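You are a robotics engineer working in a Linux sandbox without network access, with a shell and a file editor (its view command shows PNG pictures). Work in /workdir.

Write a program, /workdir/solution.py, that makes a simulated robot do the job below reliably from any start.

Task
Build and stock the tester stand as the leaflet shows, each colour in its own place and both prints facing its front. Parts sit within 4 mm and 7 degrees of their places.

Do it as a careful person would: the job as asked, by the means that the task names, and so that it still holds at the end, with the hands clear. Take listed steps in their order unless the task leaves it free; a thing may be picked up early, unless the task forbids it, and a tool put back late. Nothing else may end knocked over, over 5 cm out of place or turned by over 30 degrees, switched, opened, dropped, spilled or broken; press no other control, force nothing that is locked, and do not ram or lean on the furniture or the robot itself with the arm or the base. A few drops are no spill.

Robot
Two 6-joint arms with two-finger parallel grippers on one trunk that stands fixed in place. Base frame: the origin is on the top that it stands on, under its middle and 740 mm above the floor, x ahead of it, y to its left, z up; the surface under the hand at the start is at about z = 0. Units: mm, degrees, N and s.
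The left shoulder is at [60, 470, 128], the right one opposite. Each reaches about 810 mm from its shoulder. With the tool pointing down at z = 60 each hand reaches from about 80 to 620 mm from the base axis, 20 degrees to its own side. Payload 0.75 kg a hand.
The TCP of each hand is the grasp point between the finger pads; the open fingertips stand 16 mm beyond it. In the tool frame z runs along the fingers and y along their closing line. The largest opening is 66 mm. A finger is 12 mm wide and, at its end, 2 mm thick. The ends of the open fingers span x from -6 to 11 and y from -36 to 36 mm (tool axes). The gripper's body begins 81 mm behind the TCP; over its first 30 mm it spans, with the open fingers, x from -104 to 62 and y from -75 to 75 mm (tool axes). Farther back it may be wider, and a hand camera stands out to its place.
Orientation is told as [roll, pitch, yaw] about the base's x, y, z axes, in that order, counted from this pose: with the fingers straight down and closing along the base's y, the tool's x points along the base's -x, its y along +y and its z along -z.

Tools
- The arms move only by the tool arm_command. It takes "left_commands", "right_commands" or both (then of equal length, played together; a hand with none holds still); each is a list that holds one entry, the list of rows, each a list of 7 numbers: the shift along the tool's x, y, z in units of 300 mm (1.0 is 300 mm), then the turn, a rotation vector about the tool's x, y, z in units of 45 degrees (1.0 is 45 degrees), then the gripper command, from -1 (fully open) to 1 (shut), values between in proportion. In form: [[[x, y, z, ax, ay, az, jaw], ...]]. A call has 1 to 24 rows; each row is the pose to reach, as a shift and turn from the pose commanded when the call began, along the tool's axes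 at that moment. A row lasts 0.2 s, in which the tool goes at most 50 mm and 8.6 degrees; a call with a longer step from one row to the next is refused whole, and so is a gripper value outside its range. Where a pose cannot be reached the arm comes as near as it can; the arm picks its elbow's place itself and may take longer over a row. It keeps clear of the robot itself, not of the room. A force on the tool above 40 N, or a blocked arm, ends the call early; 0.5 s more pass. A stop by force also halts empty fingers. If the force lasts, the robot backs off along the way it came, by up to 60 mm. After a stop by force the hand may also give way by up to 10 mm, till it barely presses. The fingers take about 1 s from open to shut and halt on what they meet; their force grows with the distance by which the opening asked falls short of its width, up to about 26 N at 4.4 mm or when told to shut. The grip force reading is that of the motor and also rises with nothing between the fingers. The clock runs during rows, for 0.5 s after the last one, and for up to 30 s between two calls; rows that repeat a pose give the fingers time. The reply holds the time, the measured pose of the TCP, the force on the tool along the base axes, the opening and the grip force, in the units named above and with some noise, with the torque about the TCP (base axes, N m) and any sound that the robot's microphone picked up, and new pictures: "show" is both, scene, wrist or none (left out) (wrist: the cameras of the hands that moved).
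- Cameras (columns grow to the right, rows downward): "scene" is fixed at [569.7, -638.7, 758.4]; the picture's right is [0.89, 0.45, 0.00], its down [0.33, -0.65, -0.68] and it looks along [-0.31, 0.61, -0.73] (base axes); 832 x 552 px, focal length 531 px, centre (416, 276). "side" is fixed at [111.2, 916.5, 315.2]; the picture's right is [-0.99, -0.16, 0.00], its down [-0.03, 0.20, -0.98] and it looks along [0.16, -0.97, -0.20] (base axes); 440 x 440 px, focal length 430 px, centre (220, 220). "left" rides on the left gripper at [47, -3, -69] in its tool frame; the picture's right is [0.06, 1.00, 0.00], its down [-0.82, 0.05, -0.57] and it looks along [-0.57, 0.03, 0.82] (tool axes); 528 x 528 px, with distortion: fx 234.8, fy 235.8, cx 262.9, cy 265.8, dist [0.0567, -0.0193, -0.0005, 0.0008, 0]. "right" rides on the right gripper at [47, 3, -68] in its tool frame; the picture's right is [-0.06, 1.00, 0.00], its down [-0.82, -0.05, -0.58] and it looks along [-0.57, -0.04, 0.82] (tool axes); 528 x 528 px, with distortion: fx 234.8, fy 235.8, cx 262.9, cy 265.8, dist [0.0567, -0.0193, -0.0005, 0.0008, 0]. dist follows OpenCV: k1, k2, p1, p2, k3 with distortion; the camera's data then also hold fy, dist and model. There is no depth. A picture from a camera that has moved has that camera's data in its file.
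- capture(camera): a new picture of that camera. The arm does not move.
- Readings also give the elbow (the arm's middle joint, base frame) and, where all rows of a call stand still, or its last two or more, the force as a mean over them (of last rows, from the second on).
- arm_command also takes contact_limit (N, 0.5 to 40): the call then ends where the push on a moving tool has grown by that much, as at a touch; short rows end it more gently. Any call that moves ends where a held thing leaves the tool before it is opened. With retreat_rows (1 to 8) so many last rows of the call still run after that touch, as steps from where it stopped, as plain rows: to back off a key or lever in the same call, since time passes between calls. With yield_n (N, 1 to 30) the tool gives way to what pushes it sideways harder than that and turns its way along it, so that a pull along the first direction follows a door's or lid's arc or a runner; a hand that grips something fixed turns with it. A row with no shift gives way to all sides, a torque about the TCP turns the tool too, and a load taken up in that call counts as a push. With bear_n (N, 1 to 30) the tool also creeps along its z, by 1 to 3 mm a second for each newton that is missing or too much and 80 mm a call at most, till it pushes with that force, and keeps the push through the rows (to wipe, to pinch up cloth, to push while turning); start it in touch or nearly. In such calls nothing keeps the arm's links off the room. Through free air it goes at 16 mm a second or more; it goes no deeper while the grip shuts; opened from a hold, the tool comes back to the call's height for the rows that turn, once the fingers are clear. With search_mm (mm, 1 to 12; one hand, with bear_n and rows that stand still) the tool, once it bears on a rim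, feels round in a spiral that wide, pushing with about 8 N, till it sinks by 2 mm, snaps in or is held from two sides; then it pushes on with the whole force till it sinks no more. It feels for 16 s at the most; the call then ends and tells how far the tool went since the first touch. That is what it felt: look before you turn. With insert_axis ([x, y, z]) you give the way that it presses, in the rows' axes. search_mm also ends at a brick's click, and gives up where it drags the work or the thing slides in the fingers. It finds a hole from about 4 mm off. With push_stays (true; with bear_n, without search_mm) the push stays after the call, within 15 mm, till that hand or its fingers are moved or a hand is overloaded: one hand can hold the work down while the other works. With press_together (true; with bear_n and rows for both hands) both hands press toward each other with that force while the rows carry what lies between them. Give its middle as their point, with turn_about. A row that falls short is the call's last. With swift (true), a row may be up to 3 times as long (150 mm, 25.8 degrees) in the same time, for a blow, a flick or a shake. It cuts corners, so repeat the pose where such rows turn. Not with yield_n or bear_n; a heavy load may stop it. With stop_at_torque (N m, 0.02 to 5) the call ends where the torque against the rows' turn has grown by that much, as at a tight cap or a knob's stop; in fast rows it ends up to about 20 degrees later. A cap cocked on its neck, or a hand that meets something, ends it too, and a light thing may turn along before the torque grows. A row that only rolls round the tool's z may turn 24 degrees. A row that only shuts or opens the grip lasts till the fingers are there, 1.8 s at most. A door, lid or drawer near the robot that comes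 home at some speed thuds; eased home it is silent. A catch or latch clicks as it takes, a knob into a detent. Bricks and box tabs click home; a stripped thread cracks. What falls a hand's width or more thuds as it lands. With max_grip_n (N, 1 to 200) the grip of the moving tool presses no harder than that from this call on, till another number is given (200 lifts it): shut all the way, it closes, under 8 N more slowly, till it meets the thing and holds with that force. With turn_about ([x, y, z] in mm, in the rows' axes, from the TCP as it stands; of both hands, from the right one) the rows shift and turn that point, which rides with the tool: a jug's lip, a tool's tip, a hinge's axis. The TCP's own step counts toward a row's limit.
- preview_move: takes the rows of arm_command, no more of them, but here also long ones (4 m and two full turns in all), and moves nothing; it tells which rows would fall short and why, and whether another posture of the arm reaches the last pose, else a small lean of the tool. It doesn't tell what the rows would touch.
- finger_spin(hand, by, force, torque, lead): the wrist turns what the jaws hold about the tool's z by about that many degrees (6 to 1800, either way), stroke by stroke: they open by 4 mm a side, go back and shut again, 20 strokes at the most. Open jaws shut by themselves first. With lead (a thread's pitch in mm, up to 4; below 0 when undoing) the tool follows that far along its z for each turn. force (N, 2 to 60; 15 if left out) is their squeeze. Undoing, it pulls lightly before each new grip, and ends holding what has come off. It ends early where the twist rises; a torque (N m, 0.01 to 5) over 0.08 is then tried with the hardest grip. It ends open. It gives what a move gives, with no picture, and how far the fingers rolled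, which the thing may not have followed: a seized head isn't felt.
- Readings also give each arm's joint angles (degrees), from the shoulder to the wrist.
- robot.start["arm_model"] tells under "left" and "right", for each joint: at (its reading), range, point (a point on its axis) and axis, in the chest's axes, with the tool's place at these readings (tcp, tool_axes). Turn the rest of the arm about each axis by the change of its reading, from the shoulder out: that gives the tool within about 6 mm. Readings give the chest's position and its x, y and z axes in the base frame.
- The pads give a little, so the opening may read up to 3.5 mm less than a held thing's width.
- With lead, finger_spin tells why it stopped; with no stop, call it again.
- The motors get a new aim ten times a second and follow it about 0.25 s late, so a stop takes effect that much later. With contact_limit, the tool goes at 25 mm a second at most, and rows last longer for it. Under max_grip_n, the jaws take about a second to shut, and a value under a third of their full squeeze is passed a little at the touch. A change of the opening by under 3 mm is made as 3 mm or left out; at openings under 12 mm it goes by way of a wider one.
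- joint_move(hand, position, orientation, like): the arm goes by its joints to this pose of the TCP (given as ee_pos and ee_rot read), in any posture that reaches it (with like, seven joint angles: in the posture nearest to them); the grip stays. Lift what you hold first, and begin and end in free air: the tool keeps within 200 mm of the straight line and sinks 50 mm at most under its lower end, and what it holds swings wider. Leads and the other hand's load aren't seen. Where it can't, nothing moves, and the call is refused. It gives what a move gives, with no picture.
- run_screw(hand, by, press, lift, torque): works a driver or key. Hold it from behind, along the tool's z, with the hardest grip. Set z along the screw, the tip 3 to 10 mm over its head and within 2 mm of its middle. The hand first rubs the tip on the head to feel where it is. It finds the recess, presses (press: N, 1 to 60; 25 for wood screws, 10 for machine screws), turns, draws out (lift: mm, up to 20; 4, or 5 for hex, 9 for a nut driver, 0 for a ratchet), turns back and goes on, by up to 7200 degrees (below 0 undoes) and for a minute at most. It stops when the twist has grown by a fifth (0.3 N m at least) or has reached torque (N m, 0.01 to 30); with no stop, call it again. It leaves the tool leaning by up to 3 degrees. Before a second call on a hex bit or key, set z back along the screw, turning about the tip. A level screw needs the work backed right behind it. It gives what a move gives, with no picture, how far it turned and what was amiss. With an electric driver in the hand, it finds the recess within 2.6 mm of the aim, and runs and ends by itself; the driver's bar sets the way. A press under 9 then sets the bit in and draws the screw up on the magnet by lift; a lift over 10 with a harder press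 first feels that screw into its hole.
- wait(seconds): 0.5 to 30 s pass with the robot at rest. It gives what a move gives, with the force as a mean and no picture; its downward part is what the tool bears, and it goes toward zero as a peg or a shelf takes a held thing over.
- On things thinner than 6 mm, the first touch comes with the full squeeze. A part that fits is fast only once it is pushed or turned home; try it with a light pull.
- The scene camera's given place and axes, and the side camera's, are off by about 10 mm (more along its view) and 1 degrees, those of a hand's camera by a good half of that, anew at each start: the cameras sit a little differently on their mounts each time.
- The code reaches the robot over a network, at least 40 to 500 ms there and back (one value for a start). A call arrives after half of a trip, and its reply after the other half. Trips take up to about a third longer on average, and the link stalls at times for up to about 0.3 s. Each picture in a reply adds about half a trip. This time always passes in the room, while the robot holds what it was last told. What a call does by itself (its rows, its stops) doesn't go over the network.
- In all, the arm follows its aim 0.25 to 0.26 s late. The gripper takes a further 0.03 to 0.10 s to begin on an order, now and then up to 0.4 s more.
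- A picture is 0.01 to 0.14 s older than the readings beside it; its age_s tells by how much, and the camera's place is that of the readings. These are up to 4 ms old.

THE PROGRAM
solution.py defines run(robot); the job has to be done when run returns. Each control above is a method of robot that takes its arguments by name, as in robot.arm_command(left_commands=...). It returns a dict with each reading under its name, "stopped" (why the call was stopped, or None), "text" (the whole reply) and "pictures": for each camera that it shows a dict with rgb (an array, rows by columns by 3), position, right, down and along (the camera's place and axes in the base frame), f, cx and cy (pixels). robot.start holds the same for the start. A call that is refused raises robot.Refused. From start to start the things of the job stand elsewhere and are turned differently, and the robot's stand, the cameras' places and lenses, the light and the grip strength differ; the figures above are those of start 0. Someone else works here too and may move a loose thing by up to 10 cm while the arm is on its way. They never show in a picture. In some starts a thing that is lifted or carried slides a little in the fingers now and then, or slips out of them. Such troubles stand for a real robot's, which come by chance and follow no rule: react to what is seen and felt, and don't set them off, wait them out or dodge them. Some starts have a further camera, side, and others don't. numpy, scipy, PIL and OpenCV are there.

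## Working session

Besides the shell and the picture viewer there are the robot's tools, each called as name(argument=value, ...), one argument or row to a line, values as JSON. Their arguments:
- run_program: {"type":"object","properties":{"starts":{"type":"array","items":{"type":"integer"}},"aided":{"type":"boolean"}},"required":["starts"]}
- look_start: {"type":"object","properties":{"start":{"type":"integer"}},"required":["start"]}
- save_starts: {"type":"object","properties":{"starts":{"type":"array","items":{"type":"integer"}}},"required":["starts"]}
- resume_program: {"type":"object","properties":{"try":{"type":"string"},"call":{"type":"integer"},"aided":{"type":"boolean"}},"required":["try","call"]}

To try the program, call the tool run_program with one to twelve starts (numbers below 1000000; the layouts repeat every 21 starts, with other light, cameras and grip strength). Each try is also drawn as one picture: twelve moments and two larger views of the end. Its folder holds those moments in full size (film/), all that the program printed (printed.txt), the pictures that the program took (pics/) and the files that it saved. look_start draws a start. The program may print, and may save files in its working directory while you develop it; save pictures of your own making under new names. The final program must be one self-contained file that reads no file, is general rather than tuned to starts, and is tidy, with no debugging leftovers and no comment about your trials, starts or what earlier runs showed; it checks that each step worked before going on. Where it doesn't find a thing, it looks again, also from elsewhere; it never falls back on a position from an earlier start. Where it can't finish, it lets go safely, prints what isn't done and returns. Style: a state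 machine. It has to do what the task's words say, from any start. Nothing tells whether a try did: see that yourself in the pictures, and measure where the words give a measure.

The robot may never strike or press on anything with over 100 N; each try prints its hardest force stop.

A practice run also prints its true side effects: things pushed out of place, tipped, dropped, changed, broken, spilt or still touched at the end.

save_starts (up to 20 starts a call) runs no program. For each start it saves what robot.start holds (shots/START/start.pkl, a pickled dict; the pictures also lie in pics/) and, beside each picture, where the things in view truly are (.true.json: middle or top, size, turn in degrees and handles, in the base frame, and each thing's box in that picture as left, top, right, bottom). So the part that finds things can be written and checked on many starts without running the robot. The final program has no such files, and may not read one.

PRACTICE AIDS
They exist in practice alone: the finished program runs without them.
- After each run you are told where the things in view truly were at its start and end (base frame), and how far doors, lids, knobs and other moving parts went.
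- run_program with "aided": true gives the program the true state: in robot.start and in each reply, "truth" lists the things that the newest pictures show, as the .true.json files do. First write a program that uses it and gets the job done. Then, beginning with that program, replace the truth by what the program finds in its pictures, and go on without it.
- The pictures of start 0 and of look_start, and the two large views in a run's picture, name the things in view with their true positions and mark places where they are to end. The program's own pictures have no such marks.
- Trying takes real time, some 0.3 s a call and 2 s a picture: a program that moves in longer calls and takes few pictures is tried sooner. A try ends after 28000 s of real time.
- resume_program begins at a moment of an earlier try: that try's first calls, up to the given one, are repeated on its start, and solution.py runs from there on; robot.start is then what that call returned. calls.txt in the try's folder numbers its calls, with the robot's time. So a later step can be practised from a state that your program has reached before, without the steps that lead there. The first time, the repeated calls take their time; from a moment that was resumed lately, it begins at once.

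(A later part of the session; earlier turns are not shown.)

run_program(
  starts=[136,137,138,139,140,141,142,143,144,145,146,147],
)

```text
start 136: the program ran to its end; ended at 1195 s after 495 calls; force stops 0; side effects: none; picture: runs/034_start136/film.png
truly, at the start (base frame, mm): tester plinth middle [320.0, 59.0, 11.0], turned -91.0 degrees; side panel middle [266.0, 340.0, 38.0], turned -90.0 degrees; side panel middle [266.0, 260.0, 38.0], turned -90.0 degrees; header card middle [431.0, 300.0, 72.0], turned -90.0 degrees; front strip middle [356.0, 300.0, 22.0], turned -90.0 degrees; lipstick deck middle [451.0, -193.0, 17.0], turned -80.0 degrees; beige lipstick middle [319.0, -158.0, 37.0], turned -42.0 degrees; pink lipstick middle [149.0, -163.0, 37.0], turned -39.0 degrees; orange lipstick middle [439.0, -34.0, 37.0], turned -50.0 degrees; red lipstick middle [230.0, -158.0, 37.0], turned 22.0 degrees; purple lipstick middle [156.0, -218.0, 37.0], turned -13.0 degrees; brown lipstick middle [314.0, -100.0, 37.0], turned 74.0 degrees; green balm pot middle [350.0, -235.0, 14.0], turned 16.0 degrees; yellow balm pot middle [269.0, -297.0, 14.0], turned 131.0 degrees; blue balm pot middle [486.0, -375.0, 14.0], turned 146.0 degrees; wooden rest middle [451.0, -193.0, 7.0], turned -80.0 degrees
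truly, at the end (base frame, mm): tester plinth middle [321.0, 60.0, 11.0], turned -90.0 degrees; side panel middle [340.0, 164.0, 40.0], turned -90.0 degrees; side panel middle [338.0, -44.0, 40.0], turned 90.0 degrees; header card middle [385.0, 60.0, 74.0], turned -90.0 degrees; front strip middle [252.0, 60.0, 30.0], turned -90.0 degrees; lipstick deck middle [339.0, 60.0, 65.0], turned -90.0 degrees; beige lipstick middle [340.0, 138.0, 54.0], turned -90.0 degrees; pink lipstick middle [340.0, 107.0, 54.0], turned 0.0 degrees; orange lipstick middle [339.0, 74.0, 54.0], turned -90.0 degrees; red lipstick middle [339.0, 44.0, 54.0], turned -90.0 degrees; purple lipstick middle [339.0, 13.0, 54.0], turned 0.0 degrees; brown lipstick middle [339.0, -17.0, 54.0], turned 180.0 degrees; green balm pot middle [284.0, 129.0, 30.0], turned -135.0 degrees; yellow balm pot middle [283.0, 61.0, 30.0], turned 72.0 degrees; blue balm pot middle [282.0, -7.0, 30.0], turned -125.0 degrees; round overcap middle [256.0, 577.0, 15.0], turned -90.0 degrees
calls 496 pictures 124 cpu 132 t 1194.7

start 137: the program ran to its end; ended at 1365 s after 494 calls; force stops 0; side effects: none; picture: runs/034_start137/film.png
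truly, at the start (base frame, mm): tester plinth middle [271.0, 98.0, 11.0], turned -4.0 degrees; side panel middle [166.0, 340.0, 38.0], turned -90.0 degrees; side panel middle [166.0, 260.0, 38.0], turned -90.0 degrees; header card middle [331.0, 300.0, 72.0], turned -90.0 degrees; front strip middle [256.0, 300.0, 22.0], turned -90.0 degrees; lipstick deck middle [357.0, -201.0, 17.0], turned -88.0 degrees; beige lipstick middle [63.0, -103.0, 37.0], turned 139.0 degrees; pink lipstick middle [201.0, -348.0, 37.0], turned 129.0 degrees; orange lipstick middle [309.0, -42.0, 37.0], turned 156.0 degrees; red lipstick middle [224.0, -15.0, 37.0], turned 20.0 degrees; purple lipstick middle [251.0, -344.0, 37.0], turned -175.0 degrees; brown lipstick middle [163.0, -236.0, 37.0], turned -75.0 degrees; green balm pot middle [176.0, -182.0, 14.0], turned -96.0 degrees; yellow balm pot middle [-21.0, -240.0, 14.0], turned 53.0 degrees; blue balm pot middle [148.0, -301.0, 14.0], turned -80.0 degrees; leaflet middle [531.0, 56.0, 133.0], turned -92.0 degrees
truly, at the end (base frame, mm): tester plinth middle [272.0, 101.0, 11.0], turned -5.0 degrees; side panel middle [170.0, 127.0, 40.0], turned -5.0 degrees; side panel middle [378.0, 110.0, 40.0], turned -5.0 degrees; header card middle [278.0, 164.0, 74.0], turned -5.0 degrees; front strip middle [268.0, 32.0, 30.0], turned -5.0 degrees; lipstick deck middle [275.0, 118.0, 65.0], turned 175.0 degrees; beige lipstick middle [197.0, 125.0, 54.0], turned 175.0 degrees; pink lipstick middle [228.0, 123.0, 54.0], turned 175.0 degrees; orange lipstick middle [259.0, 119.0, 54.0], turned 85.0 degrees; red lipstick middle [290.0, 117.0, 54.0], turned -5.0 degrees; purple lipstick middle [321.0, 114.0, 54.0], turned -5.0 degrees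; brown lipstick middle [352.0, 111.0, 54.0], turned -5.0 degrees; green balm pot middle [202.0, 69.0, 30.0], turned -85.0 degrees; yellow balm pot middle [269.0, 64.0, 30.0], turned 33.0 degrees; blue balm pot middle [338.0, 58.0, 30.0], turned 79.0 degrees; round overcap middle [268.0, 582.0, 15.0], turned -90.0 degrees
calls 495 pictures 126 cpu 138 t 1365.0

start 138: the program ran to its end; ended at 1215 s after 470 calls; force stops 0; side effects: none; picture: runs/034_start138/film.png
truly, at the start (base frame, mm): tester plinth middle [257.0, 34.0, 11.0], turned 14.0 degrees; side panel middle [266.0, 340.0, 38.0], turned -90.0 degrees; side panel middle [266.0, 260.0, 38.0], turned -90.0 degrees; header card middle [431.0, 300.0, 72.0], turned -90.0 degrees; front strip middle [356.0, 300.0, 22.0], turned -90.0 degrees; lipstick deck middle [466.0, -207.0, 17.0], turned -90.0 degrees; beige lipstick middle [510.0, -375.0, 37.0], turned 20.0 degrees; pink lipstick middle [366.0, -156.0, 37.0], turned -55.0 degrees; orange lipstick middle [249.0, -198.0, 37.0], turned 44.0 degrees; red lipstick middle [336.0, 190.0, 37.0], turned 150.0 degrees; purple lipstick middle [293.0, -231.0, 37.0], turned 50.0 degrees; brown lipstick middle [139.0, -116.0, 37.0], turned 44.0 degrees; green balm pot middle [473.0, 15.0, 14.0], turned 57.0 degrees; yellow balm pot middle [108.0, -240.0, 14.0], turned -72.0 degrees; blue balm pot middle [308.0, -378.0, 14.0], turned 137.0 degrees; wooden rest middle [466.0, -207.0, 7.0], turned -90.0 degrees
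truly, at the end (base frame, mm): tester plinth middle [258.0, 35.0, 11.0], turned 14.0 degrees; side panel middle [152.0, 26.0, 40.0], turned 15.0 degrees; side panel middle [354.0, 78.0, 40.0], turned 15.0 degrees; header card middle [241.0, 99.0, 74.0], turned 14.0 degrees; front strip middle [275.0, -31.0, 30.0], turned 14.0 degrees; lipstick deck middle [254.0, 53.0, 65.0], turned 14.0 degrees; beige lipstick middle [179.0, 34.0, 54.0], turned 104.0 degrees; pink lipstick middle [209.0, 42.0, 54.0], turned 14.0 degrees; orange lipstick middle [239.0, 49.0, 54.0], turned 14.0 degrees; red lipstick middle [269.0, 56.0, 54.0], turned 104.0 degrees; purple lipstick middle [299.0, 65.0, 54.0], turned 14.0 degrees; brown lipstick middle [329.0, 71.0, 54.0], turned 104.0 degrees; green balm pot middle [201.0, -18.0, 30.0], turned 101.0 degrees; yellow balm pot middle [268.0, -1.0, 30.0], turned 47.0 degrees; blue balm pot middle [334.0, 16.0, 30.0], turned -43.0 degrees; round overcap middle [256.0, 577.0, 15.0], turned -90.0 degrees
calls 471 pictures 124 cpu 121 t 1215.2

start 139: the program ran to its end; ended at 1099 s after 494 calls; force stops 0; side effects: none; picture: runs/034_start139/film.png
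truly, at the start (base frame, mm): tester plinth middle [313.0, 9.0, 11.0], turned -90.0 degrees; side panel middle [266.0, 340.0, 38.0], turned -90.0 degrees; side panel middle [266.0, 260.0, 38.0], turned -90.0 degrees; header card middle [431.0, 300.0, 72.0], turned -90.0 degrees; front strip middle [356.0, 300.0, 22.0], turned -90.0 degrees; lipstick deck middle [468.0, -201.0, 17.0], turned -90.0 degrees; beige lipstick middle [391.0, -243.0, 37.0], turned -150.0 degrees; pink lipstick middle [450.0, -39.0, 37.0], turned 8.0 degrees; orange lipstick middle [169.0, -207.0, 37.0], turned -124.0 degrees; red lipstick middle [291.0, -309.0, 37.0], turned -67.0 degrees; purple lipstick middle [94.0, 30.0, 37.0], turned -50.0 degrees; brown lipstick middle [165.0, -2.0, 37.0], turned -144.0 degrees; green balm pot middle [404.0, -369.0, 14.0], turned 130.0 degrees; yellow balm pot middle [141.0, -315.0, 14.0], turned 53.0 degrees; blue balm pot middle [325.0, -412.0, 14.0], turned 26.0 degrees; leaflet middle [631.0, 52.0, 133.0], turned -91.0 degrees
truly, at the end (base frame, mm): tester plinth middle [313.0, 10.0, 11.0], turned -89.0 degrees; side panel middle [330.0, 114.0, 40.0], turned -89.0 degrees; side panel middle [333.0, -94.0, 40.0], turned 91.0 degrees; header card middle [380.0, 10.0, 74.0], turned -89.0 degrees; front strip middle [245.0, 8.0, 30.0], turned -89.0 degrees; lipstick deck middle [332.0, 11.0, 65.0], turned 91.0 degrees; beige lipstick middle [330.0, 88.0, 54.0], turned -89.0 degrees; pink lipstick middle [331.0, 57.0, 54.0], turned 91.0 degrees; orange lipstick middle [331.0, 26.0, 54.0], turned -89.0 degrees; red lipstick middle [332.0, -5.0, 54.0], turned 91.0 degrees; purple lipstick middle [333.0, -36.0, 54.0], turned -179.0 degrees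; brown lipstick middle [333.0, -66.0, 54.0], turned -89.0 degrees; green balm pot middle [275.0, 78.0, 30.0], turned 116.0 degrees; yellow balm pot middle [276.0, 10.0, 30.0], turned 144.0 degrees; blue balm pot middle [277.0, -59.0, 30.0], turned 101.0 degrees; round overcap middle [256.0, 577.0, 15.0], turned -90.0 degrees
calls 495 pictures 134 cpu 118 t 1099.1

start 140: the program ran to its end; ended at 1312 s after 529 calls; force stops 0; side effects: none; picture: runs/034_start140/film.png
truly, at the start (base frame, mm): tester plinth middle [213.0, 106.0, 11.0], turned 179.0 degrees; side panel middle [166.0, 340.0, 38.0], turned -90.0 degrees; side panel middle [166.0, 260.0, 38.0], turned -90.0 degrees; header card middle [331.0, 300.0, 72.0], turned -90.0 degrees; front strip middle [256.0, 300.0, 22.0], turned -90.0 degrees; lipstick deck middle [339.0, -198.0, 17.0], turned -85.0 degrees; beige lipstick middle [237.0, -258.0, 37.0], turned 17.0 degrees; pink lipstick middle [230.0, -23.0, 37.0], turned 39.0 degrees; orange lipstick middle [189.0, -75.0, 37.0], turned -77.0 degrees; red lipstick middle [114.0, -70.0, 37.0], turned 47.0 degrees; purple lipstick middle [320.0, -8.0, 37.0], turned 21.0 degrees; brown lipstick middle [438.0, -204.0, 37.0], turned 135.0 degrees; green balm pot middle [390.0, 60.0, 14.0], turned -162.0 degrees; yellow balm pot middle [303.0, -383.0, 14.0], turned 166.0 degrees; blue balm pot middle [198.0, -314.0, 14.0], turned 152.0 degrees; leaflet middle [532.0, 38.0, 133.0], turned -91.0 degrees
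truly, at the end (base frame, mm): tester plinth middle [215.0, 111.0, 11.0], turned 179.0 degrees; side panel middle [318.0, 91.0, 40.0], turned 179.0 degrees; side panel middle [111.0, 94.0, 40.0], turned 179.0 degrees; header card middle [213.0, 47.0, 74.0], turned 179.0 degrees; front strip middle [216.0, 179.0, 30.0], turned 179.0 degrees; lipstick deck middle [214.0, 93.0, 65.0], turned -1.0 degrees; beige lipstick middle [291.0, 92.0, 54.0], turned 179.0 degrees; pink lipstick middle [260.0, 92.0, 54.0], turned 89.0 degrees; orange lipstick middle [229.0, 92.0, 54.0], turned 89.0 degrees; red lipstick middle [198.0, 93.0, 54.0], turned 89.0 degrees; purple lipstick middle [168.0, 94.0, 54.0], turned -91.0 degrees; brown lipstick middle [137.0, 94.0, 54.0], turned -91.0 degrees; green balm pot middle [283.0, 147.0, 30.0], turned -43.0 degrees; yellow balm pot middle [216.0, 148.0, 30.0], turned 41.0 degrees; blue balm pot middle [148.0, 149.0, 30.0], turned 119.0 degrees; round overcap middle [268.0, 582.0, 15.0], turned -90.0 degrees
calls 530 pictures 131 cpu 243 t 1311.5

start 141: the program ran to its end; ended at 1139 s after 468 calls; force stops 0; side effects: none; picture: runs/034_start141/film.png
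truly, at the start (base frame, mm): tester plinth middle [182.0, -24.0, 11.0], turned -70.0 degrees; side panel middle [216.0, 290.0, 38.0], turned -90.0 degrees; side panel middle [216.0, 210.0, 38.0], turned -90.0 degrees; header card middle [381.0, 250.0, 72.0], turned -90.0 degrees; front strip middle [306.0, 250.0, 22.0], turned -90.0 degrees; lipstick deck middle [382.0, -248.0, 17.0], turned -85.0 degrees; beige lipstick middle [97.0, -238.0, 37.0], turned -55.0 degrees; pink lipstick middle [524.0, -337.0, 37.0], turned 80.0 degrees; orange lipstick middle [403.0, -74.0, 37.0], turned 117.0 degrees; red lipstick middle [388.0, 39.0, 37.0], turned 129.0 degrees; purple lipstick middle [244.0, -228.0, 37.0], turned -89.0 degrees; brown lipstick middle [311.0, -235.0, 37.0], turned 5.0 degrees; green balm pot middle [343.0, -55.0, 14.0], turned 65.0 degrees; yellow balm pot middle [312.0, -413.0, 14.0], turned 66.0 degrees; blue balm pot middle [162.0, -238.0, 14.0], turned 56.0 degrees; wooden rest middle [382.0, -248.0, 7.0], turned -85.0 degrees
truly, at the end (base frame, mm): tester plinth middle [182.0, -24.0, 11.0], turned -69.0 degrees; side panel middle [163.0, 80.0, 40.0], turned -69.0 degrees; side panel middle [235.0, -115.0, 40.0], turned 111.0 degrees; header card middle [242.0, -2.0, 74.0], turned -69.0 degrees; front strip middle [119.0, -48.0, 30.0], turned -69.0 degrees; lipstick deck middle [199.0, -17.0, 65.0], turned -69.0 degrees; beige lipstick middle [171.0, 56.0, 54.0], turned 110.0 degrees; pink lipstick middle [183.0, 27.0, 54.0], turned 110.0 degrees; orange lipstick middle [193.0, -4.0, 54.0], turned 111.0 degrees; red lipstick middle [204.0, -32.0, 54.0], turned 21.0 degrees; purple lipstick middle [215.0, -61.0, 54.0], turned -160.0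 degrees; brown lipstick middle [227.0, -90.0, 54.0], turned 21.0 degrees; green balm pot middle [123.0, 27.0, 30.0], turned -78.0 degrees; yellow balm pot middle [147.0, -37.0, 30.0], turned 162.0 degrees; blue balm pot middle [171.0, -100.0, 30.0], turned 87.0 degrees; round overcap middle [262.0, 531.0, 15.0], turned -90.0 degrees
calls 469 pictures 128 cpu 133 t 1138.9

start 142: the program ran to its end; ended at 1124 s after 498 calls; force stops 0; side effects: none; picture: runs/034_start142/film.png
truly, at the start (base frame, mm): tester plinth middle [288.0, 5.0, 11.0], turned -87.0 degrees; side panel middle [266.0, 290.0, 38.0], turned -90.0 degrees; side panel middle [266.0, 210.0, 38.0], turned -90.0 degrees; header card middle [431.0, 250.0, 72.0], turned -90.0 degrees; front strip middle [356.0, 250.0, 22.0], turned -90.0 degrees; lipstick deck middle [428.0, -225.0, 17.0], turned -94.0 degrees; beige lipstick middle [195.0, -323.0, 37.0], turned 148.0 degrees; pink lipstick middle [267.0, -282.0, 37.0], turned 91.0 degrees; orange lipstick middle [299.0, -339.0, 37.0], turned 54.0 degrees; red lipstick middle [443.0, -74.0, 37.0], turned -167.0 degrees; purple lipstick middle [229.0, -220.0, 37.0], turned -161.0 degrees; brown lipstick middle [583.0, -262.0, 37.0], turned 78.0 degrees; green balm pot middle [243.0, -162.0, 14.0], turned 106.0 degrees; yellow balm pot middle [460.0, -410.0, 14.0], turned 24.0 degrees; blue balm pot middle [304.0, -201.0, 14.0], turned -177.0 degrees; wooden rest middle [428.0, -225.0, 7.0], turned -94.0 degrees
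truly, at the end (base frame, mm): tester plinth middle [289.0, 7.0, 11.0], turned -87.0 degrees; side panel middle [301.0, 112.0, 40.0], turned -87.0 degrees; side panel middle [313.0, -96.0, 40.0], turned 93.0 degrees; header card middle [354.0, 10.0, 74.0], turned -87.0 degrees; front strip middle [221.0, 3.0, 30.0], turned -87.0 degrees; lipstick deck middle [307.0, 8.0, 65.0], turned -86.0 degrees; beige lipstick middle [303.0, 86.0, 54.0], turned -177.0 degrees; pink lipstick middle [304.0, 55.0, 54.0], turned 3.0 degrees; orange lipstick middle [307.0, 24.0, 54.0], turned 93.0 degrees; red lipstick middle [308.0, -8.0, 54.0], turned 93.0 degrees; purple lipstick middle [310.0, -38.0, 54.0], turned -177.0 degrees; brown lipstick middle [312.0, -68.0, 54.0], turned -86.0 degrees; green balm pot middle [247.0, 73.0, 30.0], turned 34.0 degrees; yellow balm pot middle [251.0, 6.0, 30.0], turned 119.0 degrees; blue balm pot middle [255.0, -62.0, 30.0], turned -168.0 degrees; round overcap middle [256.0, 527.0, 15.0], turned -90.0 degrees
calls 499 pictures 128 cpu 134 t 1123.8

start 143: the program ran to its end; ended at 1098 s after 466 calls; force stops 0; side effects: none; picture: runs/034_start143/film.png
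truly, at the start (base frame, mm): tester plinth middle [292.0, 41.0, 11.0], turned -92.0 degrees; side panel middle [266.0, 340.0, 38.0], turned -90.0 degrees; side panel middle [266.0, 260.0, 38.0], turned -90.0 degrees; header card middle [431.0, 300.0, 72.0], turned -90.0 degrees; front strip middle [356.0, 300.0, 22.0], turned -90.0 degrees; lipstick deck middle [460.0, -141.0, 17.0], turned -95.0 degrees; beige lipstick middle [388.0, -257.0, 37.0], turned -119.0 degrees; pink lipstick middle [434.0, -316.0, 37.0], turned -148.0 degrees; orange lipstick middle [277.0, -286.0, 37.0], turned 58.0 degrees; red lipstick middle [362.0, -192.0, 37.0], turned -91.0 degrees; purple lipstick middle [108.0, -96.0, 37.0], turned 150.0 degrees; brown lipstick middle [106.0, -52.0, 37.0], turned 118.0 degrees; green balm pot middle [120.0, -288.0, 14.0], turned -41.0 degrees; yellow balm pot middle [291.0, -166.0, 14.0], turned 42.0 degrees; blue balm pot middle [259.0, -349.0, 14.0], turned 34.0 degrees; leaflet middle [621.0, 41.0, 133.0], turned -91.0 degrees
truly, at the end (base frame, mm): tester plinth middle [292.0, 40.0, 11.0], turned -92.0 degrees; side panel middle [315.0, 144.0, 40.0], turned -92.0 degrees; side panel middle [307.0, -64.0, 40.0], turned 88.0 degrees; header card middle [357.0, 38.0, 74.0], turned -92.0 degrees; front strip middle [224.0, 43.0, 30.0], turned -92.0 degrees; lipstick deck middle [311.0, 39.0, 65.0], turned 88.0 degrees; beige lipstick middle [314.0, 116.0, 54.0], turned 88.0 degrees; pink lipstick middle [313.0, 86.0, 54.0], turned -92.0 degrees; orange lipstick middle [311.0, 54.0, 54.0], turned 178.0 degrees; red lipstick middle [311.0, 24.0, 54.0], turned 88.0 degrees; purple lipstick middle [309.0, -8.0, 54.0], turned 178.0 degrees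; brown lipstick middle [308.0, -37.0, 54.0], turned -92.0 degrees; green balm pot middle [258.0, 110.0, 30.0], turned 32.0 degrees; yellow balm pot middle [255.0, 42.0, 30.0], turned 84.0 degrees; blue balm pot middle [252.0, -26.0, 30.0], turned 92.0 degrees; round overcap middle [256.0, 577.0, 15.0], turned -90.0 degrees
calls 467 pictures 122 cpu 121 t 1098.3

start 144: the program ran to its end; ended at 1256 s after 499 calls; force stops 0; side effects: none; picture: runs/034_start144/film.png
truly, at the start (base frame, mm): tester plinth middle [311.0, 40.0, 11.0], turned -90.0 degrees; side panel middle [266.0, 340.0, 38.0], turned -90.0 degrees; side panel middle [266.0, 260.0, 38.0], turned -90.0 degrees; header card middle [431.0, 300.0, 72.0], turned -90.0 degrees; front strip middle [356.0, 300.0, 22.0], turned -90.0 degrees; lipstick deck middle [443.0, -190.0, 17.0], turned -94.0 degrees; beige lipstick middle [202.0, -73.0, 37.0], turned 81.0 degrees; pink lipstick middle [244.0, -309.0, 37.0], turned -147.0 degrees; orange lipstick middle [199.0, 16.0, 37.0], turned -112.0 degrees; red lipstick middle [404.0, -369.0, 37.0], turned 66.0 degrees; purple lipstick middle [467.0, -13.0, 37.0], turned 46.0 degrees; brown lipstick middle [465.0, 146.0, 37.0], turned -47.0 degrees; green balm pot middle [537.0, -259.0, 14.0], turned 48.0 degrees; yellow balm pot middle [183.0, -302.0, 14.0], turned -16.0 degrees; blue balm pot middle [141.0, -103.0, 14.0], turned 44.0 degrees; wooden rest middle [443.0, -190.0, 7.0], turned -94.0 degrees
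truly, at the end (base frame, mm): tester plinth middle [311.0, 40.0, 11.0], turned -90.0 degrees; side panel middle [329.0, 144.0, 40.0], turned -90.0 degrees; side panel middle [329.0, -64.0, 40.0], turned 90.0 degrees; header card middle [375.0, 40.0, 74.0], turned -90.0 degrees; front strip middle [243.0, 39.0, 30.0], turned -90.0 degrees; lipstick deck middle [329.0, 40.0, 65.0], turned 90.0 degrees; beige lipstick middle [329.0, 117.0, 54.0], turned 90.0 degrees; pink lipstick middle [329.0, 87.0, 54.0], turned -90.0 degrees; orange lipstick middle [329.0, 55.0, 54.0], turned -90.0 degrees; red lipstick middle [329.0, 25.0, 54.0], turned -90.0 degrees; purple lipstick middle [329.0, -6.0, 54.0], turned 90.0 degrees; brown lipstick middle [329.0, -37.0, 54.0], turned 180.0 degrees; green balm pot middle [273.0, 109.0, 30.0], turned 48.0 degrees; yellow balm pot middle [273.0, 41.0, 30.0], turned 20.0 degrees; blue balm pot middle [273.0, -29.0, 30.0], turned 28.0 degrees; round overcap middle [256.0, 577.0, 15.0], turned -90.0 degrees
calls 500 pictures 122 cpu 110 t 1255.3

start 145: the program ran to its end; ended at 1201 s after 506 calls; force stops 0; side effects: none; picture: runs/034_start145/film.png
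truly, at the start (base frame, mm): tester plinth middle [258.0, 54.0, 11.0], turned 93.0 degrees; side panel middle [216.0, 340.0, 38.0], turned -90.0 degrees; side panel middle [216.0, 260.0, 38.0], turned -90.0 degrees; header card middle [381.0, 300.0, 72.0], turned -90.0 degrees; front strip middle [306.0, 300.0, 22.0], turned -90.0 degrees; lipstick deck middle [409.0, -214.0, 17.0], turned -78.0 degrees; beige lipstick middle [324.0, -120.0, 37.0], turned 147.0 degrees; pink lipstick middle [410.0, 71.0, 37.0], turned -100.0 degrees; orange lipstick middle [116.0, 43.0, 37.0], turned -13.0 degrees; red lipstick middle [437.0, 11.0, 37.0], turned 56.0 degrees; purple lipstick middle [378.0, -31.0, 37.0], turned -38.0 degrees; brown lipstick middle [306.0, -261.0, 37.0], turned -13.0 degrees; green balm pot middle [117.0, -23.0, 14.0], turned -159.0 degrees; yellow balm pot middle [105.0, -308.0, 14.0], turned 45.0 degrees; blue balm pot middle [257.0, -345.0, 14.0], turned -134.0 degrees; wooden rest middle [409.0, -214.0, 7.0], turned -78.0 degrees
truly, at the end (base frame, mm): tester plinth middle [258.0, 57.0, 11.0], turned 93.0 degrees; side panel middle [234.0, 159.0, 40.0], turned -87.0 degrees; side panel middle [245.0, -48.0, 40.0], turned -87.0 degrees; header card middle [195.0, 53.0, 74.0], turned 93.0 degrees; front strip middle [326.0, 59.0, 30.0], turned 93.0 degrees; lipstick deck middle [240.0, 56.0, 65.0], turned -87.0 degrees; beige lipstick middle [244.0, -21.0, 54.0], turned -177.0 degrees; pink lipstick middle [243.0, 10.0, 54.0], turned 93.0 degrees; orange lipstick middle [240.0, 41.0, 54.0], turned -87.0 degrees; red lipstick middle [239.0, 71.0, 54.0], turned 3.0 degrees; purple lipstick middle [237.0, 102.0, 54.0], turned -87.0 degrees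; brown lipstick middle [236.0, 134.0, 54.0], turned -88.0 degrees; green balm pot middle [299.0, -9.0, 30.0], turned -112.0 degrees; yellow balm pot middle [296.0, 59.0, 30.0], turned 122.0 degrees; blue balm pot middle [292.0, 126.0, 30.0], turned -162.0 degrees; round overcap middle [262.0, 581.0, 15.0], turned -90.0 degrees
calls 507 pictures 126 cpu 165 t 1200.4

start 146: the program ran to its end; ended at 1258 s after 530 calls; force stops 0; side effects: none; picture: runs/034_start146/film.png
truly, at the start (base frame, mm): tester plinth middle [363.0, 11.0, 11.0], turned -86.0 degrees; side panel middle [216.0, 290.0, 38.0], turned -90.0 degrees; side panel middle [216.0, 210.0, 38.0], turned -90.0 degrees; header card middle [381.0, 250.0, 72.0], turned -90.0 degrees; front strip middle [306.0, 250.0, 22.0], turned -90.0 degrees; lipstick deck middle [401.0, -245.0, 17.0], turned -90.0 degrees; beige lipstick middle [286.0, -282.0, 37.0], turned 87.0 degrees; pink lipstick middle [202.0, -17.0, 37.0], turned 47.0 degrees; orange lipstick middle [250.0, 22.0, 37.0], turned 37.0 degrees; red lipstick middle [7.0, -235.0, 37.0], turned 173.0 degrees; purple lipstick middle [240.0, -127.0, 37.0], turned -3.0 degrees; brown lipstick middle [193.0, -303.0, 37.0], turned 50.0 degrees; green balm pot middle [232.0, -379.0, 14.0], turned -53.0 degrees; yellow balm pot middle [195.0, -180.0, 14.0], turned 108.0 degrees; blue balm pot middle [326.0, -360.0, 14.0], turned 153.0 degrees; leaflet middle [569.0, -35.0, 133.0], turned -90.0 degrees
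truly, at the end (base frame, mm): tester plinth middle [363.0, 12.0, 11.0], turned -86.0 degrees; side panel middle [373.0, 117.0, 40.0], turned 94.0 degrees; side panel middle [389.0, -90.0, 40.0], turned 94.0 degrees; header card middle [427.0, 17.0, 74.0], turned -86.0 degrees; front strip middle [296.0, 7.0, 30.0], turned -86.0 degrees; lipstick deck middle [381.0, 14.0, 65.0], turned 95.0 degrees; beige lipstick middle [375.0, 92.0, 54.0], turned 4.0 degrees; pink lipstick middle [378.0, 60.0, 54.0], turned 94.0 degrees; orange lipstick middle [380.0, 29.0, 54.0], turned -86.0 degrees; red lipstick middle [382.0, -1.0, 54.0], turned -176.0 degrees; purple lipstick middle [385.0, -32.0, 54.0], turned 94.0 degrees; brown lipstick middle [388.0, -63.0, 54.0], turned 4.0 degrees; green balm pot middle [320.0, 78.0, 30.0], turned 160.0 degrees; yellow balm pot middle [326.0, 10.0, 30.0], turned 110.0 degrees; blue balm pot middle [331.0, -58.0, 30.0], turned -144.0 degrees; wooden rest middle [401.0, -245.0, 7.0], turned -90.0 degrees
calls 531 pictures 135 cpu 130 t 1258.2

start 147: the program ran to its end; ended at 1397 s after 556 calls; force stops 0; side effects: none; picture: runs/034_start147/film.png
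truly, at the start (base frame, mm): tester plinth middle [319.0, 80.0, 11.0], turned 166.0 degrees; side panel middle [266.0, 340.0, 38.0], turned -90.0 degrees; side panel middle [266.0, 260.0, 38.0], turned -90.0 degrees; header card middle [431.0, 300.0, 72.0], turned -90.0 degrees; front strip middle [356.0, 300.0, 22.0], turned -90.0 degrees; lipstick deck middle [430.0, -257.0, 17.0], turned -105.0 degrees; beige lipstick middle [410.0, -76.0, 37.0], turned 106.0 degrees; pink lipstick middle [154.0, -94.0, 37.0], turned -122.0 degrees; orange lipstick middle [129.0, -136.0, 37.0], turned -53.0 degrees; red lipstick middle [88.0, -274.0, 37.0], turned -135.0 degrees; purple lipstick middle [69.0, -180.0, 37.0], turned -110.0 degrees; brown lipstick middle [221.0, -180.0, 37.0], turned 126.0 degrees; green balm pot middle [584.0, -211.0, 14.0], turned -85.0 degrees; yellow balm pot middle [258.0, -325.0, 14.0], turned 178.0 degrees; blue balm pot middle [314.0, -121.0, 14.0], turned -85.0 degrees; wooden rest middle [430.0, -257.0, 7.0], turned -105.0 degrees
truly, at the end (base frame, mm): tester plinth middle [320.0, 83.0, 11.0], turned 167.0 degrees; side panel middle [215.0, 90.0, 40.0], turned -13.0 degrees; side panel middle [418.0, 42.0, 40.0], turned 167.0 degrees; header card middle [305.0, 19.0, 74.0], turned 167.0 degrees; front strip middle [337.0, 149.0, 30.0], turned 167.0 degrees; lipstick deck middle [316.0, 65.0, 65.0], turned -13.0 degrees; beige lipstick middle [392.0, 47.0, 54.0], turned 167.0 degrees; pink lipstick middle [362.0, 55.0, 54.0], turned 167.0 degrees; orange lipstick middle [332.0, 62.0, 54.0], turned -103.0 degrees; red lipstick middle [302.0, 69.0, 54.0], turned -13.0 degrees; purple lipstick middle [270.0, 76.0, 54.0], turned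 167.0 degrees; brown lipstick middle [241.0, 82.0, 54.0], turned -13.0 degrees; green balm pot middle [396.0, 104.0, 30.0], turned -62.0 degrees; yellow balm pot middle [330.0, 119.0, 30.0], turned 91.0 degrees; blue balm pot middle [263.0, 135.0, 30.0], turned -97.0 degrees; round overcap middle [256.0, 577.0, 15.0], turned -90.0 degrees
calls 557 pictures 130 cpu 204 t 1397.1
```

```bash
cd /workdir && python dev/score.py 034; cat dev/score.py | head -50; cat dev/ev.sh
```

```text
034_start136 | insert: the header card has not found its slot | The tester stand is built and stocked.
034_start137 | The tester stand is built and stocked.
034_start138 | The tester stand is built and stocked.
034_start139 | survey: not found yet: purple lipstick | The tester stand is built and stocked.
034_start140 | The tester stand is built and stocked.
034_start141 | The tester stand is built and stocked.
034_start142 | approach: the blue balm pot is not where it was | The tester stand is built and stocked.
034_start143 | The tester stand is built and stocked.
034_start144 | The tester stand is built and stocked.
034_start145 | The tester stand is built and stocked.
034_start146 | approach: the green balm pot is not where it was | insert: the header card has not found its slot | The tester stand is built and stocked.
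034_start147 | The tester stand is built and stocked.
import sys,glob,re
for d in sorted(glob.glob('/workdir/runs/%s_start*'%sys.argv[1]),key=lambda d:int(d.split('start')[1])):
    try: L=open(d+'/out.txt').read().splitlines()
    except Exception: print(d,'no out');continue
    ev=[l for l in L if l and not l.startswith((' ','==','survey call','search call'))]
    print(d.split('/')[-1],'|',' | '.join(e[:90] for e in ev[:14]))
#!/bin/bash
# ev.sh NNN : compact recovery logs
for d in /workdir/runs/$1_start*; do echo "#### ${d##*/}"; grep -v -E "^ (pre|hand|plinth|hover|sink|seated|grasp gap|measured)|cpu|^search call|^survey call" $d/out.txt | sed -n '/staged\|left the tool/,$p' | sed 's/array//g; s/  */ /g; s/ lipstick//; s/ balm pot//; s/ side panel/P/; s/[][()]//g; s/ cost//; s/ tilt/ t/; s/ call [0-9]*//; s/carry: staged drop of the/DROP/' | cut -c1-110 | awk '{ if ($0 ~ /lost . None/) {n++; last=$0} else { if(n) print n"x"last; n=0; print} }' | head -${2:-40} | tr '\n' '|'; echo; done
```

View /workdir/runs/034_start147/film.png

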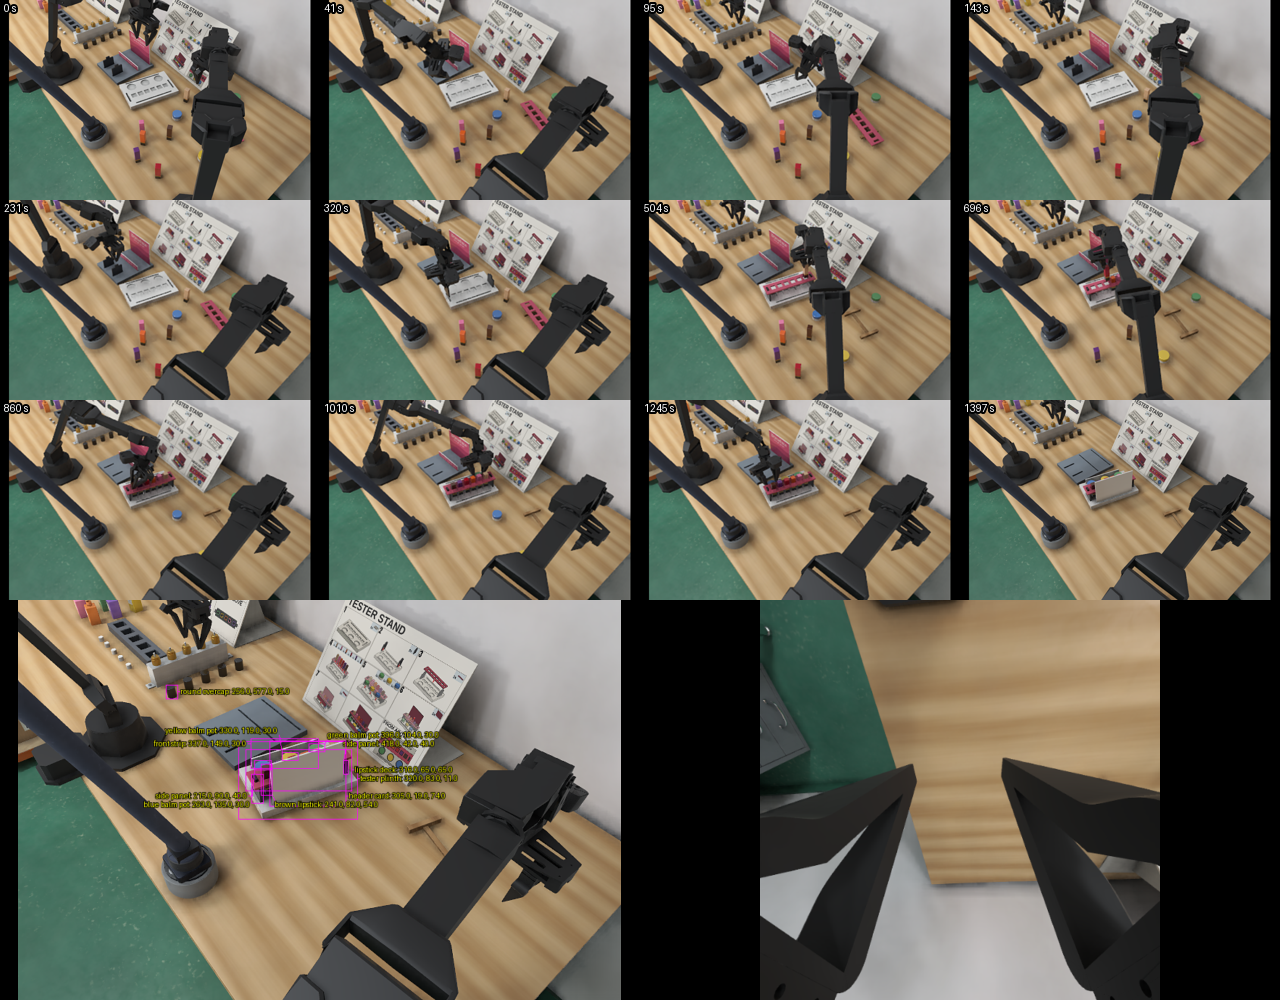

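```bash
cd /workdir && ls runs/034_start147 | head; cat runs/034_start147/printed.txt | head; for s in 136 146; do echo "## $s"; sed -n '/== header/,/== front/p' runs/034_start$s/out.txt | cut -c1-170; done; grep -n "seat" dev/src/50_parts.py | head -20
```

```text
calls.txt
film
film.png
log.pkl
notes.pkl
out.txt
pics
printed.txt
solution.py
calls 557 pictures 130 cpu 204 t 1397.1
## 136
== header card left cost 2.1 tilt 10 [-50.   0. 115.] seat call 416
 pre [ 0.14  1.07 -0.09  0.09] 0.71 105
 pre [ 0.11 -0.58  0.16  0.06] 0.85 88
 pre [ 1.15 -0.33 -0.29 -0.01] 0.60 102
 grasp gap 2.9 [0.43 0.46 0.04]
 hand [-0.37 -0.65 -0.02 -0.27  0.13  0.06] 0.53 116 gap 2.9
 plinth [-0.14 -0.47 -0.08  0.62 -0.15  0.12] 0.65 270
 hand [-0.1  -0.02 -0.05  0.01  0.05 -0.02] 0.52 117 gap 2.9
 plinth [-0.33  0.26  0.08  0.68 -0.   -0.06] 0.65 256
 hover 14 calls [ 2.67  0.9  23.57  0.51 -0.55 -0.02] mouth [ 4.31 -0.  ]
 sink 21.5(5.9,2.4) 21.9(8.1,2.4) 21.9(8.1,2.3) 22.4(7.9,1.7)
insert: the header card has not found its slot
 hand [-2.9  -0.01 -1.54 -0.01  1.27  0.  ] 0.60 118 gap 2.9
 plinth [ 0.15 -0.29 -0.12  0.56 -0.17  0.11] 0.65 264
 hand [-0.11  0.02 -1.49  0.02  0.1  -0.01] 0.58 119 gap 2.9
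 plinth [ 0.2   0.32  0.    0.69 -0.07 -0.12] 0.68 230
 hover 7 calls [ 3.86  1.27 25.09  0.53 -0.88  0.05] mouth [ 4.31 -0.  ]
 sink 15.1(6.6,0.2) 15.2(-0.6,0.2) 10.1(-0.6,-0.2) 1.8(-0.8,-0.2) 1.1(0.1,1.2)
 plinth [ 0.19  0.16 -1.4   0.23  0.05  0.1 ] 0.70 259
 seated [-0.44  0.14 -0.24 -0.6  -0.08  0.06] 0.70 91
== front strip left cost 1.4 tilt 10 [34.  0. 22.] seat call 464
## 146
== header card left cost 2.1 tilt 10 [-50.   0. 115.] seat call 461
 pre [0.63 0.94 0.27 0.  ] 0.91 88
 pre [-0.09 -0.19  0.12 -0.03] 0.88 88
 pre [ 0.32 -0.21  0.34 -0.03] 0.83 88
 grasp gap 2.9 [-0.15  0.69 -0.02]
 hand [-3.34 -0.12 -1.68 -0.08  1.91  0.12] 0.77 88 gap 2.9
 plinth [-1.05  0.22 -0.22 -0.46 -0.24 -0.02] 0.73 318
 hand [-0.05 -0.04 -1.62 -0.02  0.17  0.  ] 0.75 86 gap 2.9
 plinth [-0.05  0.26  0.16 -0.49 -0.38  0.21] 0.74 260
 hover 8 calls [ 1.12  1.21 23.09  0.61 -0.63  0.23] mouth [4.31 0.  ]
 sink 25.9(5.6,3.1) 26.2(9.2,3.0) 25.4(9.8,2.4) 25.6(9.7,1.9)
insert: the header card has not found its slot
 hand [-5.47  0.01 -3.5  -0.01  2.73  0.02] 0.71 86 gap 2.9
 plinth [ 0.32 -0.23  0.25 -0.46 -0.41 -0.09] 0.74 304
 hand [ 0.   -0.01 -0.64  0.02 -0.35 -0.05] 0.78 86 gap 2.9
 plinth [-0.34 -0.04 -0.15 -0.51 -0.34  0.09] 0.74 265
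 hover 4 calls [ 2.71  1.23 24.28  0.67 -0.91  0.12] mouth [ 4.31 -0.  ]
 sink 16.9(4.1,-0.4) 15.3(-0.2,-1.8) 10.3(-0.4,-1.6) 3.4(-0.3,-0.1) 2.1(0.9,1.0)
 plinth [-0.25 -0.62  1.25 -0.6  -0.06 -0.33] 0.69 295
 seated [ 0.4   0.04 -0.27  0.82  0.18  0.19] 0.76 94
== front strip left cost 1.4 tilt 0 [-34.   0.  22.] seat call 501
131:        """Whether a view from these places can tell that the part is in its seat."""
138:    def seatings(self):
266:    def seatings(self):
302:    Its seat is where it belongs and its socket where it sits now, if it does, both in the plinth's frame.
306:    def __init__(self, name, kind, place=None, colour=None, seat=None):
307:        self.name, self.kind, self.place, self.colour, self.seat = name, kind, place, colour, seat
312:    def is_seated(self):
313:        return self.socket is not None and norm(self.socket[:3, 3] - self.seat[:3, 3]) < 6
325:    return [Part("first side panel", PANEL, seat=shift(-PANEL_X, ROW_Y, SLOT_FLOOR)),
326:            Part("second side panel", PANEL, seat=shift(PANEL_X, ROW_Y, SLOT_FLOOR)),
327:            Part("lipstick deck", DECK, seat=shift(0, ROW_Y, DECK_LEVEL)),
328:            *(Part(colour + " lipstick", LIPSTICK, colour=colour, seat=shift(x, ROW_Y, LIPSTICK_FLOOR))
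330:            *(Part(colour + " balm pot", POT, colour=colour, seat=shift(x, POT_Y, POT_FLOOR)) for colour, x in zip(pot_colours, POT_X)),
331:            Part("header card", HEADER, seat=shift(0, HEADER_Y, SLOT_FLOOR)),
332:            Part("front strip", STRIP, seat=shift(0, STRIP_Y, STRIP_FLOOR))]
```

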